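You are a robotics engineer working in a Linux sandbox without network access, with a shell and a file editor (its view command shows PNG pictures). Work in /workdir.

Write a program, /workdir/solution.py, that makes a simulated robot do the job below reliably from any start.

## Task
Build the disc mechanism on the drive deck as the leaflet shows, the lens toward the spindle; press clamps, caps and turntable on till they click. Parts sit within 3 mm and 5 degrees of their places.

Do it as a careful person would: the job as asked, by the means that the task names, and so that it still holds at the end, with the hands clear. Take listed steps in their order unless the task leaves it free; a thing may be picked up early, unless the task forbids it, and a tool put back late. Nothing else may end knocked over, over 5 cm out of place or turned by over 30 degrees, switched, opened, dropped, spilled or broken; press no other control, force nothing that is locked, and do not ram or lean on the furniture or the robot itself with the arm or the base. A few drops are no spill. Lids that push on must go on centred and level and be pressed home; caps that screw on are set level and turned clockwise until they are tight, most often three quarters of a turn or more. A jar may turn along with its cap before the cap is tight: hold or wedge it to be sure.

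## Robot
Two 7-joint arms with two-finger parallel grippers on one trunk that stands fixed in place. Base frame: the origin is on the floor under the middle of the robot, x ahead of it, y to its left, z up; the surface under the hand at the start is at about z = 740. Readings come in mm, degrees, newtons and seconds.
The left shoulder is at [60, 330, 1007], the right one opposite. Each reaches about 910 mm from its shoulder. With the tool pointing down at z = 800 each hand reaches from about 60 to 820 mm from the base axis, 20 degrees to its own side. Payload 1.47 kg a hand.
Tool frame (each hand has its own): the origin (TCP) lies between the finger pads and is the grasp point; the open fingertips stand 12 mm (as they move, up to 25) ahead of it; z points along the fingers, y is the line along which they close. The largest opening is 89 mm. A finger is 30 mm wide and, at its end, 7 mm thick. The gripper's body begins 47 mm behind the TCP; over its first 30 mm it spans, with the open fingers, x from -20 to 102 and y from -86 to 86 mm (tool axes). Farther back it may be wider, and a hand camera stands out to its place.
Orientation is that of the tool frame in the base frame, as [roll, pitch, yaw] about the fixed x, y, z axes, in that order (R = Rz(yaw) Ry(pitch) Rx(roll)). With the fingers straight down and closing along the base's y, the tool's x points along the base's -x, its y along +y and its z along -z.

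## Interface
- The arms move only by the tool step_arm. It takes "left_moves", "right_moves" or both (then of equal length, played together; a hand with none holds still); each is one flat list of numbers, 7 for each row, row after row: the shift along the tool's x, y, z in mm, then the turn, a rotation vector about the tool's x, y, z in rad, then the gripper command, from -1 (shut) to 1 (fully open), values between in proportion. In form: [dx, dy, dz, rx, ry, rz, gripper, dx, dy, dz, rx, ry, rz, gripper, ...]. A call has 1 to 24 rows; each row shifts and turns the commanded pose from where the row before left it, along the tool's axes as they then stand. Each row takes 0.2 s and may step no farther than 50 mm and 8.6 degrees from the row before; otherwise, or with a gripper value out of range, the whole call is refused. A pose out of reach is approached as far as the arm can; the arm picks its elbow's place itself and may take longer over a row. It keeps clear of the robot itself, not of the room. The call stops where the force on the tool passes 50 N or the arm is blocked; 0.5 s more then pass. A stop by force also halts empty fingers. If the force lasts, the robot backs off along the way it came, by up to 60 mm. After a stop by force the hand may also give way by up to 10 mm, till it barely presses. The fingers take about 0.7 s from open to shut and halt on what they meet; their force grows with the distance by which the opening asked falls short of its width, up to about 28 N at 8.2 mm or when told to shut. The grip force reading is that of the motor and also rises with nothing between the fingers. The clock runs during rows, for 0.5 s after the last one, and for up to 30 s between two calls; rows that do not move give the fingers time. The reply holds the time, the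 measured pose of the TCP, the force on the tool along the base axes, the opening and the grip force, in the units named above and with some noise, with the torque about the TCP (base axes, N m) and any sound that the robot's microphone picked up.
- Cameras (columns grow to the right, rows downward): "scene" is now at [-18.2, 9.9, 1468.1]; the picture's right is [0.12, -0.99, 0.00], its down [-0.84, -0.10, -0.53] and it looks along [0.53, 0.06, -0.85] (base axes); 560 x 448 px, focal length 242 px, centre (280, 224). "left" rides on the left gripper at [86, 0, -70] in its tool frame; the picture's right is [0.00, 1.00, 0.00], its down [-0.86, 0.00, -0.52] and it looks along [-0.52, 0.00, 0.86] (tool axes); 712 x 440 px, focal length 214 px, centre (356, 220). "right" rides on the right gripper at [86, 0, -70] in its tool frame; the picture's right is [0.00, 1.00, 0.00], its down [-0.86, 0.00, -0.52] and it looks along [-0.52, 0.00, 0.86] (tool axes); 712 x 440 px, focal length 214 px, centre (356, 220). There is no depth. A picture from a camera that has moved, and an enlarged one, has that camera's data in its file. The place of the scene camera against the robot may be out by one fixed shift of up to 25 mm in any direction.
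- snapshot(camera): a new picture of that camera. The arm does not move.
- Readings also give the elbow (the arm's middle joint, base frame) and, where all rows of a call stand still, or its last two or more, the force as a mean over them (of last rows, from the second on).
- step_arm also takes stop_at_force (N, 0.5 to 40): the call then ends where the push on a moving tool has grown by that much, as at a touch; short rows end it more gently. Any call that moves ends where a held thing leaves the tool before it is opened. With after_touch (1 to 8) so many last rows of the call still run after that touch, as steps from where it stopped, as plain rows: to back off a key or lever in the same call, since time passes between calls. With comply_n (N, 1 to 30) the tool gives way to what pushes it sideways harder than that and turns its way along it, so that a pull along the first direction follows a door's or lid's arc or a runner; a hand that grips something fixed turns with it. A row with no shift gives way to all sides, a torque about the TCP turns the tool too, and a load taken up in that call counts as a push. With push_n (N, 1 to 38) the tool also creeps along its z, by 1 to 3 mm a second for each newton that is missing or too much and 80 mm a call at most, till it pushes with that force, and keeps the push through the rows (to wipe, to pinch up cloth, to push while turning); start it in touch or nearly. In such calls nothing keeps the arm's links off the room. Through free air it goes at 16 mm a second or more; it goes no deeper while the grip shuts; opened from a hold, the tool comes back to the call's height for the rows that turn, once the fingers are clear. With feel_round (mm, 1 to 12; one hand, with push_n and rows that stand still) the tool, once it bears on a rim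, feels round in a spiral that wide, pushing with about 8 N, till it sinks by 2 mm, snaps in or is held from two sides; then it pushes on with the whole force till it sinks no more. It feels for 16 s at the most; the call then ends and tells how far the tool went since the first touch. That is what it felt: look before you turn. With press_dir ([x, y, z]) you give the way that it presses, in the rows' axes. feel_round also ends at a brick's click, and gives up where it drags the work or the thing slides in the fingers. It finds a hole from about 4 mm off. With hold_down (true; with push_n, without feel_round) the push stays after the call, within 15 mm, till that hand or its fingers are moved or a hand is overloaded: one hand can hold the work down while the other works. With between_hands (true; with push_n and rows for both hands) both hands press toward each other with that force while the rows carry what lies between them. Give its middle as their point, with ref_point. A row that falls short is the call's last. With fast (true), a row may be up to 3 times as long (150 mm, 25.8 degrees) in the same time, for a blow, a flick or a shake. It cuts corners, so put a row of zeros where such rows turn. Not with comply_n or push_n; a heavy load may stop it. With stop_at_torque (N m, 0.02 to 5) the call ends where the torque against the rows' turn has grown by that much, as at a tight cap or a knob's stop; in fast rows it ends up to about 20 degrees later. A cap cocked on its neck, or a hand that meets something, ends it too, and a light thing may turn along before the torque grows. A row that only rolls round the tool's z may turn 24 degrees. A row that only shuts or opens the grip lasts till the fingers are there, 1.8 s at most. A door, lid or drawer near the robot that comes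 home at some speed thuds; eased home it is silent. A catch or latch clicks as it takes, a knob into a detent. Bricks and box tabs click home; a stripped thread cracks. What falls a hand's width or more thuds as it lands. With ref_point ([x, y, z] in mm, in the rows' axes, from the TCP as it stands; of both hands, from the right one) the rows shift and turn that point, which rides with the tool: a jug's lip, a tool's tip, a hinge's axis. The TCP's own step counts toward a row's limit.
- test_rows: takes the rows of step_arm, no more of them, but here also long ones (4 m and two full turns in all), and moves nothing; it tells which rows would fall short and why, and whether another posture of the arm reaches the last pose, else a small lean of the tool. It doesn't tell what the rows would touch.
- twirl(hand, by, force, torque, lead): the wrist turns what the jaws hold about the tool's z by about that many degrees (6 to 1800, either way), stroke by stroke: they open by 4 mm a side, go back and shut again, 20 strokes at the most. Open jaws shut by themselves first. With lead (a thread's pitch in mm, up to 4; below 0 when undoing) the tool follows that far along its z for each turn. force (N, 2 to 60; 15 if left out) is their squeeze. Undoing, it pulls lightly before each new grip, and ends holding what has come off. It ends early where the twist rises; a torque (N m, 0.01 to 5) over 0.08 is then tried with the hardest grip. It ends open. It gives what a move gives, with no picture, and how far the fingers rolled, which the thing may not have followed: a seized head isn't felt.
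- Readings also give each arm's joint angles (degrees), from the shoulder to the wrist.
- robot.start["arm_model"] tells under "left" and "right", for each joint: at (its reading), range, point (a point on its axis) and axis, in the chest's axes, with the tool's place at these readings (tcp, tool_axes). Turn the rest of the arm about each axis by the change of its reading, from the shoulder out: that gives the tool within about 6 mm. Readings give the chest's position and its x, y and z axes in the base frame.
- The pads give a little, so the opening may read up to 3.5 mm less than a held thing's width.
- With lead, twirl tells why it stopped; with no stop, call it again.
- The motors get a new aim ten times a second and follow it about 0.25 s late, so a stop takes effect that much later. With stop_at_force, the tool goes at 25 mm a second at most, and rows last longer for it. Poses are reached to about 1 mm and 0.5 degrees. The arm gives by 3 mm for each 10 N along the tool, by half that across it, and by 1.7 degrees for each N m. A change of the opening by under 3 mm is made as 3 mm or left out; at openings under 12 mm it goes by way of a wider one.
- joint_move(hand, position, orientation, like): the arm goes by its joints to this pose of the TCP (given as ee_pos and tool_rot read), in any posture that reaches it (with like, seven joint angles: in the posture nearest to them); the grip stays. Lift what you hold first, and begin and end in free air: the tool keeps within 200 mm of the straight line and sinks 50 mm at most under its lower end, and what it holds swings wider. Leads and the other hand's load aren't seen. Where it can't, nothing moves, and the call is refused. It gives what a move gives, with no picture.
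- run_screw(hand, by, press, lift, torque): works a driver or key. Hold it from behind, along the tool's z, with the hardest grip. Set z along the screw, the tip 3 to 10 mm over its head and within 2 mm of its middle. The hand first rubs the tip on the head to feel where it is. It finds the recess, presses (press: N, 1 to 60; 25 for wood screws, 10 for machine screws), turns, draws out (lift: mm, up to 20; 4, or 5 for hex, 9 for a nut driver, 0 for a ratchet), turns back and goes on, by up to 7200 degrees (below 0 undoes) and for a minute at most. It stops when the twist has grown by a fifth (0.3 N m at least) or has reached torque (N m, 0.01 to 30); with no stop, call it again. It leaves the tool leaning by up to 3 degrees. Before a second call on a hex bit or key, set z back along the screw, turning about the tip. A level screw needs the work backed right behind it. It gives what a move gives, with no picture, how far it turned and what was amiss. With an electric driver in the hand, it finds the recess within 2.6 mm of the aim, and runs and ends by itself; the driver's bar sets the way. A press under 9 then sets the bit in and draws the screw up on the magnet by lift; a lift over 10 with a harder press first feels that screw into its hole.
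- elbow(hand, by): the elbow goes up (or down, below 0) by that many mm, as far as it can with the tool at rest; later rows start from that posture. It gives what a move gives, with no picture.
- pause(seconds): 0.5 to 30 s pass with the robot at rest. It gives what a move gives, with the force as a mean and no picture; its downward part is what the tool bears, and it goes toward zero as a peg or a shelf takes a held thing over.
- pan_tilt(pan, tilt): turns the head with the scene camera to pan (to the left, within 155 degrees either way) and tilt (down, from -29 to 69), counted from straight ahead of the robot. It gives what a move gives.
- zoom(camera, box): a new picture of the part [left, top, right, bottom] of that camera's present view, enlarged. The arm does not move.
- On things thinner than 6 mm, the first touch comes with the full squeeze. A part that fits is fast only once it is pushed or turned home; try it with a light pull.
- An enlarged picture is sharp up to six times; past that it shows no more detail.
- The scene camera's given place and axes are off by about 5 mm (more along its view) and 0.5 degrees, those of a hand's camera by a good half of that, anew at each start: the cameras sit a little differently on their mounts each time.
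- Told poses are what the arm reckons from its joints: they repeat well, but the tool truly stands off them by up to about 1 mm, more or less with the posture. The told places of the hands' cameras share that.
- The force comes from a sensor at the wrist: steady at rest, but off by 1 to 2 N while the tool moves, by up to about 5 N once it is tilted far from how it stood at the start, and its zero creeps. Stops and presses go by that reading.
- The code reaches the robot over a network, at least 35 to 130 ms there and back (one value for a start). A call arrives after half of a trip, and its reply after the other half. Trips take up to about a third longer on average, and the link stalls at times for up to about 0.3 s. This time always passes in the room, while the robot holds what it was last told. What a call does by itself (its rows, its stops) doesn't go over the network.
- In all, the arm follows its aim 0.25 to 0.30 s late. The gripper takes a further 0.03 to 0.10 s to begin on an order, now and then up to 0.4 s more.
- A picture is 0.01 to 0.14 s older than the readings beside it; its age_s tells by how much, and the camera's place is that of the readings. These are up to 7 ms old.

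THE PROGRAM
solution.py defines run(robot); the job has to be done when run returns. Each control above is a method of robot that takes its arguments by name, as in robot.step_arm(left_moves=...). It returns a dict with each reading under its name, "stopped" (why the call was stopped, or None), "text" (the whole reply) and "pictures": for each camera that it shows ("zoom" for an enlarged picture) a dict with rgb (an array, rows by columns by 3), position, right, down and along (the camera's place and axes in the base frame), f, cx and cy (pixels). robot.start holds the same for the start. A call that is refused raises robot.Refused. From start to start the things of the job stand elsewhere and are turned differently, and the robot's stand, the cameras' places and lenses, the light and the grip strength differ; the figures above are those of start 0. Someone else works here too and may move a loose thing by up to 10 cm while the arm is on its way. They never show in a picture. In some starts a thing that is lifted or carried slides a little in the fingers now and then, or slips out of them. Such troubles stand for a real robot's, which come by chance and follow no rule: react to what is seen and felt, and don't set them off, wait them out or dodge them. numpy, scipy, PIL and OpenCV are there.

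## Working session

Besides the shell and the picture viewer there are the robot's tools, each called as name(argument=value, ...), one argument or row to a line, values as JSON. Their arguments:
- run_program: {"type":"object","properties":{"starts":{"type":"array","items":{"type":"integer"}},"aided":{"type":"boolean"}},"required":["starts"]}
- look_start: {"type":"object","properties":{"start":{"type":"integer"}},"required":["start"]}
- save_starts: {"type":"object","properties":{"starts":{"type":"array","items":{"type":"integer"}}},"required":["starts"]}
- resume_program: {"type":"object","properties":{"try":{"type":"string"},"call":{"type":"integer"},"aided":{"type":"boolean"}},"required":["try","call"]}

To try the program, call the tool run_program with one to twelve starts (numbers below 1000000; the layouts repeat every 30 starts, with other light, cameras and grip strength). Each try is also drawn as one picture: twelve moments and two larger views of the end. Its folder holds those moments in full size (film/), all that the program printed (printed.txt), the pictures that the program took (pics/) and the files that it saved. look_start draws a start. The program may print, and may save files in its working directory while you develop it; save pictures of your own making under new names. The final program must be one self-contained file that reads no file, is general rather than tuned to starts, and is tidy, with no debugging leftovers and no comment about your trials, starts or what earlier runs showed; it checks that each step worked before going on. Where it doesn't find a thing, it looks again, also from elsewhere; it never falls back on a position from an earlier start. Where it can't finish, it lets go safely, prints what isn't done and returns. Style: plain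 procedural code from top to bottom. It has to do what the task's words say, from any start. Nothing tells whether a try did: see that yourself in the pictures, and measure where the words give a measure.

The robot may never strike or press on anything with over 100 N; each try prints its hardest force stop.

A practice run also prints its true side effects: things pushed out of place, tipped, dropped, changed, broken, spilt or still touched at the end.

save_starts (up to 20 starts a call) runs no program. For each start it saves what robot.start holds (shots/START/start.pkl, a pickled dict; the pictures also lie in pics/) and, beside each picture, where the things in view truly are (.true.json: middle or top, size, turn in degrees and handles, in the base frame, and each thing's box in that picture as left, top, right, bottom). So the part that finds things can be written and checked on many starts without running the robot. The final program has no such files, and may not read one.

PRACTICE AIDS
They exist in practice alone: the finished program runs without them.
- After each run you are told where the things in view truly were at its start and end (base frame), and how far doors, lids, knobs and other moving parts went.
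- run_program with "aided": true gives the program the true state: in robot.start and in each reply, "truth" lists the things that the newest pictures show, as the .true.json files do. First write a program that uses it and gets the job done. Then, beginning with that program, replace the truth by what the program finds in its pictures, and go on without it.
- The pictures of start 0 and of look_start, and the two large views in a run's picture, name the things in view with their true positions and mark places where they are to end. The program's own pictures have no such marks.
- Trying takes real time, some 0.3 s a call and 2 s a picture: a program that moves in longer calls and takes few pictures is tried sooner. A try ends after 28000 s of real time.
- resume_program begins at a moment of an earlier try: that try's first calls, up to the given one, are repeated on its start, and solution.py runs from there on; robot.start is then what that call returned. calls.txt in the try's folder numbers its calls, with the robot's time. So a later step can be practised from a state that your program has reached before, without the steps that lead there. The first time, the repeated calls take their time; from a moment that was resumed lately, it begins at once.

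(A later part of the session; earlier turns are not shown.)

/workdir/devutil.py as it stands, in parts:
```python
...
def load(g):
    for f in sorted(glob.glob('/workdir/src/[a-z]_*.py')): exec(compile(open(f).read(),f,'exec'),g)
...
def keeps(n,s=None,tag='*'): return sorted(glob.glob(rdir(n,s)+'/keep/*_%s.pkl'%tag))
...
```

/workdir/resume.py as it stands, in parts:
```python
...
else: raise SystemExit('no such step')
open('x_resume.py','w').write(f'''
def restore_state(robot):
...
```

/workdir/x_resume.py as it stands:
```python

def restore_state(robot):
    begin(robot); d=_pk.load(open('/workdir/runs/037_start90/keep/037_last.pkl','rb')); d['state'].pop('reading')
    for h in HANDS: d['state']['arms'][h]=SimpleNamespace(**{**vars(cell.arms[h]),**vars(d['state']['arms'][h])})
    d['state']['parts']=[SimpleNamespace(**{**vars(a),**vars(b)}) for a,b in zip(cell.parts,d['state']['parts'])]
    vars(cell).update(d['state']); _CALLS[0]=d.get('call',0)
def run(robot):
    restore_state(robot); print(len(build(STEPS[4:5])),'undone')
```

run_program(
  starts=[22,27],
)

```text
start 22: the program ran to its end; ended at 943 s after 746 calls; force stops 0; side effects: none; picture: runs/050_start22/film.png
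truly, at the start (base frame, mm): drive deck middle [492.0, 31.0, 777.0], turned -95.0 degrees; silver spindle motor middle [425.0, -202.0, 760.0], turned -38.0 degrees; gold gear motor middle [346.0, -320.0, 759.0], turned 136.0 degrees; gold gear motor middle [492.0, -343.0, 759.0], turned 35.0 degrees; large cream gear middle [509.0, 436.0, 752.0], turned 5.0 degrees; white gear middle [326.0, 224.0, 755.0], turned -127.0 degrees; orange gear middle [397.0, 288.0, 755.0], turned 164.0 degrees; small blue gear middle [359.0, 419.0, 755.0], turned -176.0 degrees; steel guide rail middle [488.0, -125.0, 750.0], turned 132.0 degrees; steel guide rail middle [547.0, -153.0, 750.0], turned -144.0 degrees; laser pickup middle [431.0, -269.0, 757.0], turned 118.0 degrees; red gear cap middle [533.0, 217.0, 754.0], turned -164.0 degrees; red gear cap middle [519.0, 355.0, 754.0], turned 28.0 degrees; green rail clamp middle [336.0, -56.0, 752.0], turned -134.0 degrees; green rail clamp middle [327.0, -151.0, 752.0], turned 73.0 degrees; black turntable middle [324.0, 374.0, 751.0], turned -35.0 degrees
truly, at the end (base frame, mm): drive deck middle [492.0, 31.0, 777.0], turned -95.0 degrees; silver spindle motor middle [482.0, 30.0, 780.0], turned 33.0 degrees; gold gear motor middle [455.0, 122.0, 779.0], turned 131.0 degrees; gold gear motor middle [523.0, -59.0, 779.0], turned 94.0 degrees; large cream gear middle [505.0, 102.0, 791.0], turned -44.0 degrees; white gear middle [525.0, -34.0, 791.0], turned 168.0 degrees; orange gear middle [460.0, 103.0, 791.0], turned 83.0 degrees; small blue gear middle [526.0, 66.0, 791.0], turned 89.0 degrees; steel guide rail middle [457.0, -30.0, 780.0], turned -95.0 degrees; steel guide rail middle [497.0, -34.0, 780.0], turned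 -95.0 degrees; laser pickup middle [476.0, -32.0, 783.0], turned -95.0 degrees; red gear cap middle [505.0, 102.0, 805.0], turned -171.0 degrees; red gear cap middle [525.0, -34.0, 805.0], turned -8.0 degrees; green rail clamp middle [474.0, -66.0, 789.0], turned -95.0 degrees; green rail clamp middle [480.0, 2.0, 789.0], turned -96.0 degrees; black turntable middle [482.0, 30.0, 791.0], turned -68.0 degrees
The mechanism is built.

start 27: the program ran to its end; ended at 1105 s after 837 calls; force stops 0; side effects: none; picture: runs/050_start27/film.png
truly, at the start (base frame, mm): drive deck middle [639.0, 105.0, 777.0], turned 89.0 degrees; silver spindle motor middle [648.0, -222.0, 760.0], turned 46.0 degrees; gold gear motor middle [476.0, -69.0, 759.0], turned -142.0 degrees; gold gear motor middle [599.0, -239.0, 759.0], turned -107.0 degrees; large cream gear middle [535.0, 366.0, 755.0], turned 135.0 degrees; white gear middle [508.0, 540.0, 747.0], turned -130.0 degrees; orange gear middle [416.0, 271.0, 755.0], turned -19.0 degrees; small blue gear middle [352.0, 363.0, 755.0], turned 50.0 degrees; steel guide rail middle [469.0, -182.0, 750.0], turned 104.0 degrees; steel guide rail middle [740.0, -125.0, 750.0], turned -27.0 degrees; laser pickup middle [581.0, -306.0, 754.0], turned 6.0 degrees; red gear cap middle [325.0, 404.0, 754.0], turned -13.0 degrees; red gear cap middle [414.0, 487.0, 746.0], turned -128.0 degrees; green rail clamp middle [582.0, -97.0, 752.0], turned -2.0 degrees; green rail clamp middle [509.0, -223.0, 752.0], turned 27.0 degrees; black turntable middle [357.0, 496.0, 747.0], turned -58.0 degrees
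truly, at the end (base frame, mm): drive deck middle [638.0, 104.0, 777.0], turned 90.0 degrees; silver spindle motor middle [648.0, 107.0, 780.0], turned 121.0 degrees; gold gear motor middle [601.0, 191.0, 779.0], turned -39.0 degrees; gold gear motor middle [683.0, 16.0, 779.0], turned -32.0 degrees; large cream gear middle [631.0, 33.0, 791.0], turned 105.0 degrees; white gear middle [601.0, 166.0, 791.0], turned -159.0 degrees; orange gear middle [676.0, 36.0, 791.0], turned -79.0 degrees; small blue gear middle [608.0, 66.0, 791.0], turned 6.0 degrees; steel guide rail middle [669.0, 168.0, 780.0], turned 90.0 degrees; steel guide rail middle [629.0, 168.0, 780.0], turned -90.0 degrees; laser pickup middle [649.0, 168.0, 783.0], turned 90.0 degrees; red gear cap middle [601.0, 167.0, 805.0], turned -42.0 degrees; red gear cap middle [631.0, 32.0, 805.0], turned 171.0 degrees; green rail clamp middle [649.0, 202.0, 789.0], turned 90.0 degrees; green rail clamp middle [649.0, 134.0, 789.0], turned -91.0 degrees; black turntable middle [648.0, 107.0, 791.0], turned -153.0 degrees
The mechanism is built.
```

```bash
cd /workdir && cat o1.txt; cat src/devtail.py; ls runs/048_start22/keep | sed -n 67,73p; python3 - <<'E'
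from devutil import *
f=keeps(48,22,'search')[0]; d=pickle.load(open(f,'rb')); print(f,d['call'])
s=open('x_resume.py').read().replace('/workdir/runs/037_start90/keep/037_last.pkl',f).replace('STEPS[4:5]','STEPS[8:9]'); open('x_resume.py','w').write(s)
E
python3 build.py dev x_resume.py
```

```text
   clamp from [ 707. -170.  755.] to [ 667. -330.  768.] [-0. -1.  0.] let go tilt 90 w 4.2 then ('right', 36, False)
   clamp from [ 667. -330.  768.] to [ 667. -330.  768.] [-0. -1.  0.] let go tilt 90 w 14 then ('right', 36, False)
   clamp from [ 667. -330.  768.] to [ 667. -330.  768.] [-0. -1.  0.] let go tilt 90 w 14 then ('right', 36, False)
   clamp from [ 667. -330.  768.] to [ 667. -330.  768.] [-0. -1.  0.] let go tilt 90 w 14 then ('right', 36, False)
   clamp from [ 667. -330.  768.] to [ 667. -330.  768.] [-0. -1.  0.] let go tilt 90 w 14 then ('right', 36, False)
   clamp from [ 667. -330.  768.] to [ 667. -330.  768.] [-0. -1.  0.] let go tilt 90 w 14 then ('right', 36, False)
   clamp from [ 667. -330.  768.] to [ 667. -330.  768.] [-0. -1.  0.] let go tilt 90 w 14 then ('right', 36, False)
   clamp from [ 667. -330.  768.] to [ 667. -330.  768.] [-0. -1.  0.] let go tilt 90 w 14 then ('right', 36, False)
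   clamp from [ 667. -330.  768.] to [ 667. -330.  768.] [-0. -1.  0.] let go tilt 90 w 14 then ('right', 36, False)
   clamp from [ 667. -330.  768.] to [ 667. -330.  768.] [-0. -1.  0.] let go tilt 90 w 14 then ('right', 36, False)
   clamp from [ 667. -330.  768.] to [ 667. -330.  768.] [-0. -1.  0.] let go tilt 90 w 14 then ('right', 36, False)
   clamp from [ 667. -330.  768.] to [ 667. -330.  768.] [-0. -1.  0.] let go tilt 90 w 14 then ('right', 36, False)
   clamp from [398. -94. 752.] to [ 500. -185.  748.] [0. 0. 1.] let go tilt 30 w 50 then ('right', 5, True)
   blue gear from [463. 327. 762.] to [531. 278. 762.] [ 1. -0. -0.] let go tilt 49 w 24.4 then ('left', 21, False)
   blue gear from [531. 278. 762.] to [528. 277. 748.] [ 0. -0.  1.] let go tilt 15 w 13 then ('left', 5, True)
121 deck [571.  -4.] -73 550s 
    FAIL 5 clamp at [711, -165, 753] tilt 111 seat [570. -36.] 496s: r41 r36 r36 r36 r36 r36 r36 r36 r36 r36 r36 r36


import pickle as _pk, time as _tm, copy as _cp, os as _os
_T0 = _tm.time(); _N = [0]
def _fmt(a):
    if isinstance(a, (float, np.floating)): return '%.2f' % a
    if isinstance(a, np.ndarray) and a.shape == (4, 4): return 'pose(%s z%s h%.1f)' % (_fmt(a[:3, 3]), _fmt(a[:3, 2]), heading(a))
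    if isinstance(a, np.ndarray) and a.shape == (6,): return '[%s | %s]' % (' '.join('%.2f' % v for v in a[:3]), ' '.join('%.2f' % v for v in np.degrees(a[3:])))
    if isinstance(a, (np.ndarray, list, tuple)): return '[' + ' '.join(_fmt(v) for v in a) + ']'
    return str(a)
def note(*args):
    with open('log.txt', 'a') as f: f.write('%.0f/c%d/k%d ' % (_tm.time() - _T0, _CALLS[0], _N[0]) + ' '.join(_fmt(a) for a in args) + '\n')
def keep(tag, views, **extra):
    vs = [SimpleNamespace(**{**vars(v), 'blurred': {}, 'rgb': cv2.imencode('.jpg', v.rgb, [cv2.IMWRITE_JPEG_QUALITY, 96, cv2.IMWRITE_JPEG_SAMPLING_FACTOR, cv2.IMWRITE_JPEG_SAMPLING_FACTOR_444])[1]}) for v in views]
    state = {k: v for k, v in vars(cell).items() if k not in ('robot', 'reading')}
    state['reading'] = {k: v for k, v in cell.reading.items() if k != 'pictures'}
    _N[0] += 1
    _os.makedirs('keep', exist_ok=True)
    _pk.dump(dict(tag=tag, views=vs, state=state, call=_CALLS[0], **extra), open('keep/%03d_%s.pkl' % (_N[0], tag), 'wb'))
class _Spy:
    """logs every call that stops or says something unusual"""
    def __init__(self, robot): self._r = robot; self.start = robot.start; self.Refused = robot.Refused
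    def __getattr__(self, name):
        f = getattr(self._r, name)
        def call(**k):
            _CALLS[0] += 1
            try: r = f(**k)
            except self._r.Refused as e:
                note('  !refused', name, str(e)[:300]); raise
            if name not in ('zoom', 'snapshot'):
                extra = [l for l in r['text'].splitlines() if l.strip() and not l.startswith(('clock', 'left_', 'right_', 'chest', 'head pan', 'stops so far', 'stopped')) and 'joints allow' not in l]
                if r.get('stopped') or extra: note('  !call %d' % _CALLS[0], name, str(r.get('stopped')).split('; the commanded')[0].replace('the force on the tool changed by as much as was asked', 'touch'), ' / '.join(extra)[:400])
            if r.get('truth'): _TRUTH[:] = r['truth']
            return r
        return call
_CALLS = [0]; _TRUTH = []
_begin = begin
def begin(robot): _begin(_Spy(robot))
067_last.pkl
068_search.pkl
069_searchdeck.pkl
070_searchdeck.pkl
071_tile.pkl
072_tile.pkl
073_tile.pkl
/workdir/runs/048_start22/keep/065_search.pkl 494
```

```bash
cd /workdir && ls src && wc -l src/*
```

```text
a_head.py
b_shape.py
c_models.py
d_fit.py
devtail.py
e_move.py
explib.py
f_look.py
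g_find.py
h_plan.py
i_handle.py
z_run.py
    80 src/a_head.py
   105 src/b_shape.py
   142 src/c_models.py
   149 src/d_fit.py
    38 src/devtail.py
   337 src/e_move.py
    50 src/explib.py
   260 src/f_look.py
   353 src/g_find.py
   237 src/h_plan.py
   363 src/i_handle.py
   123 src/z_run.py
  2237 total
```

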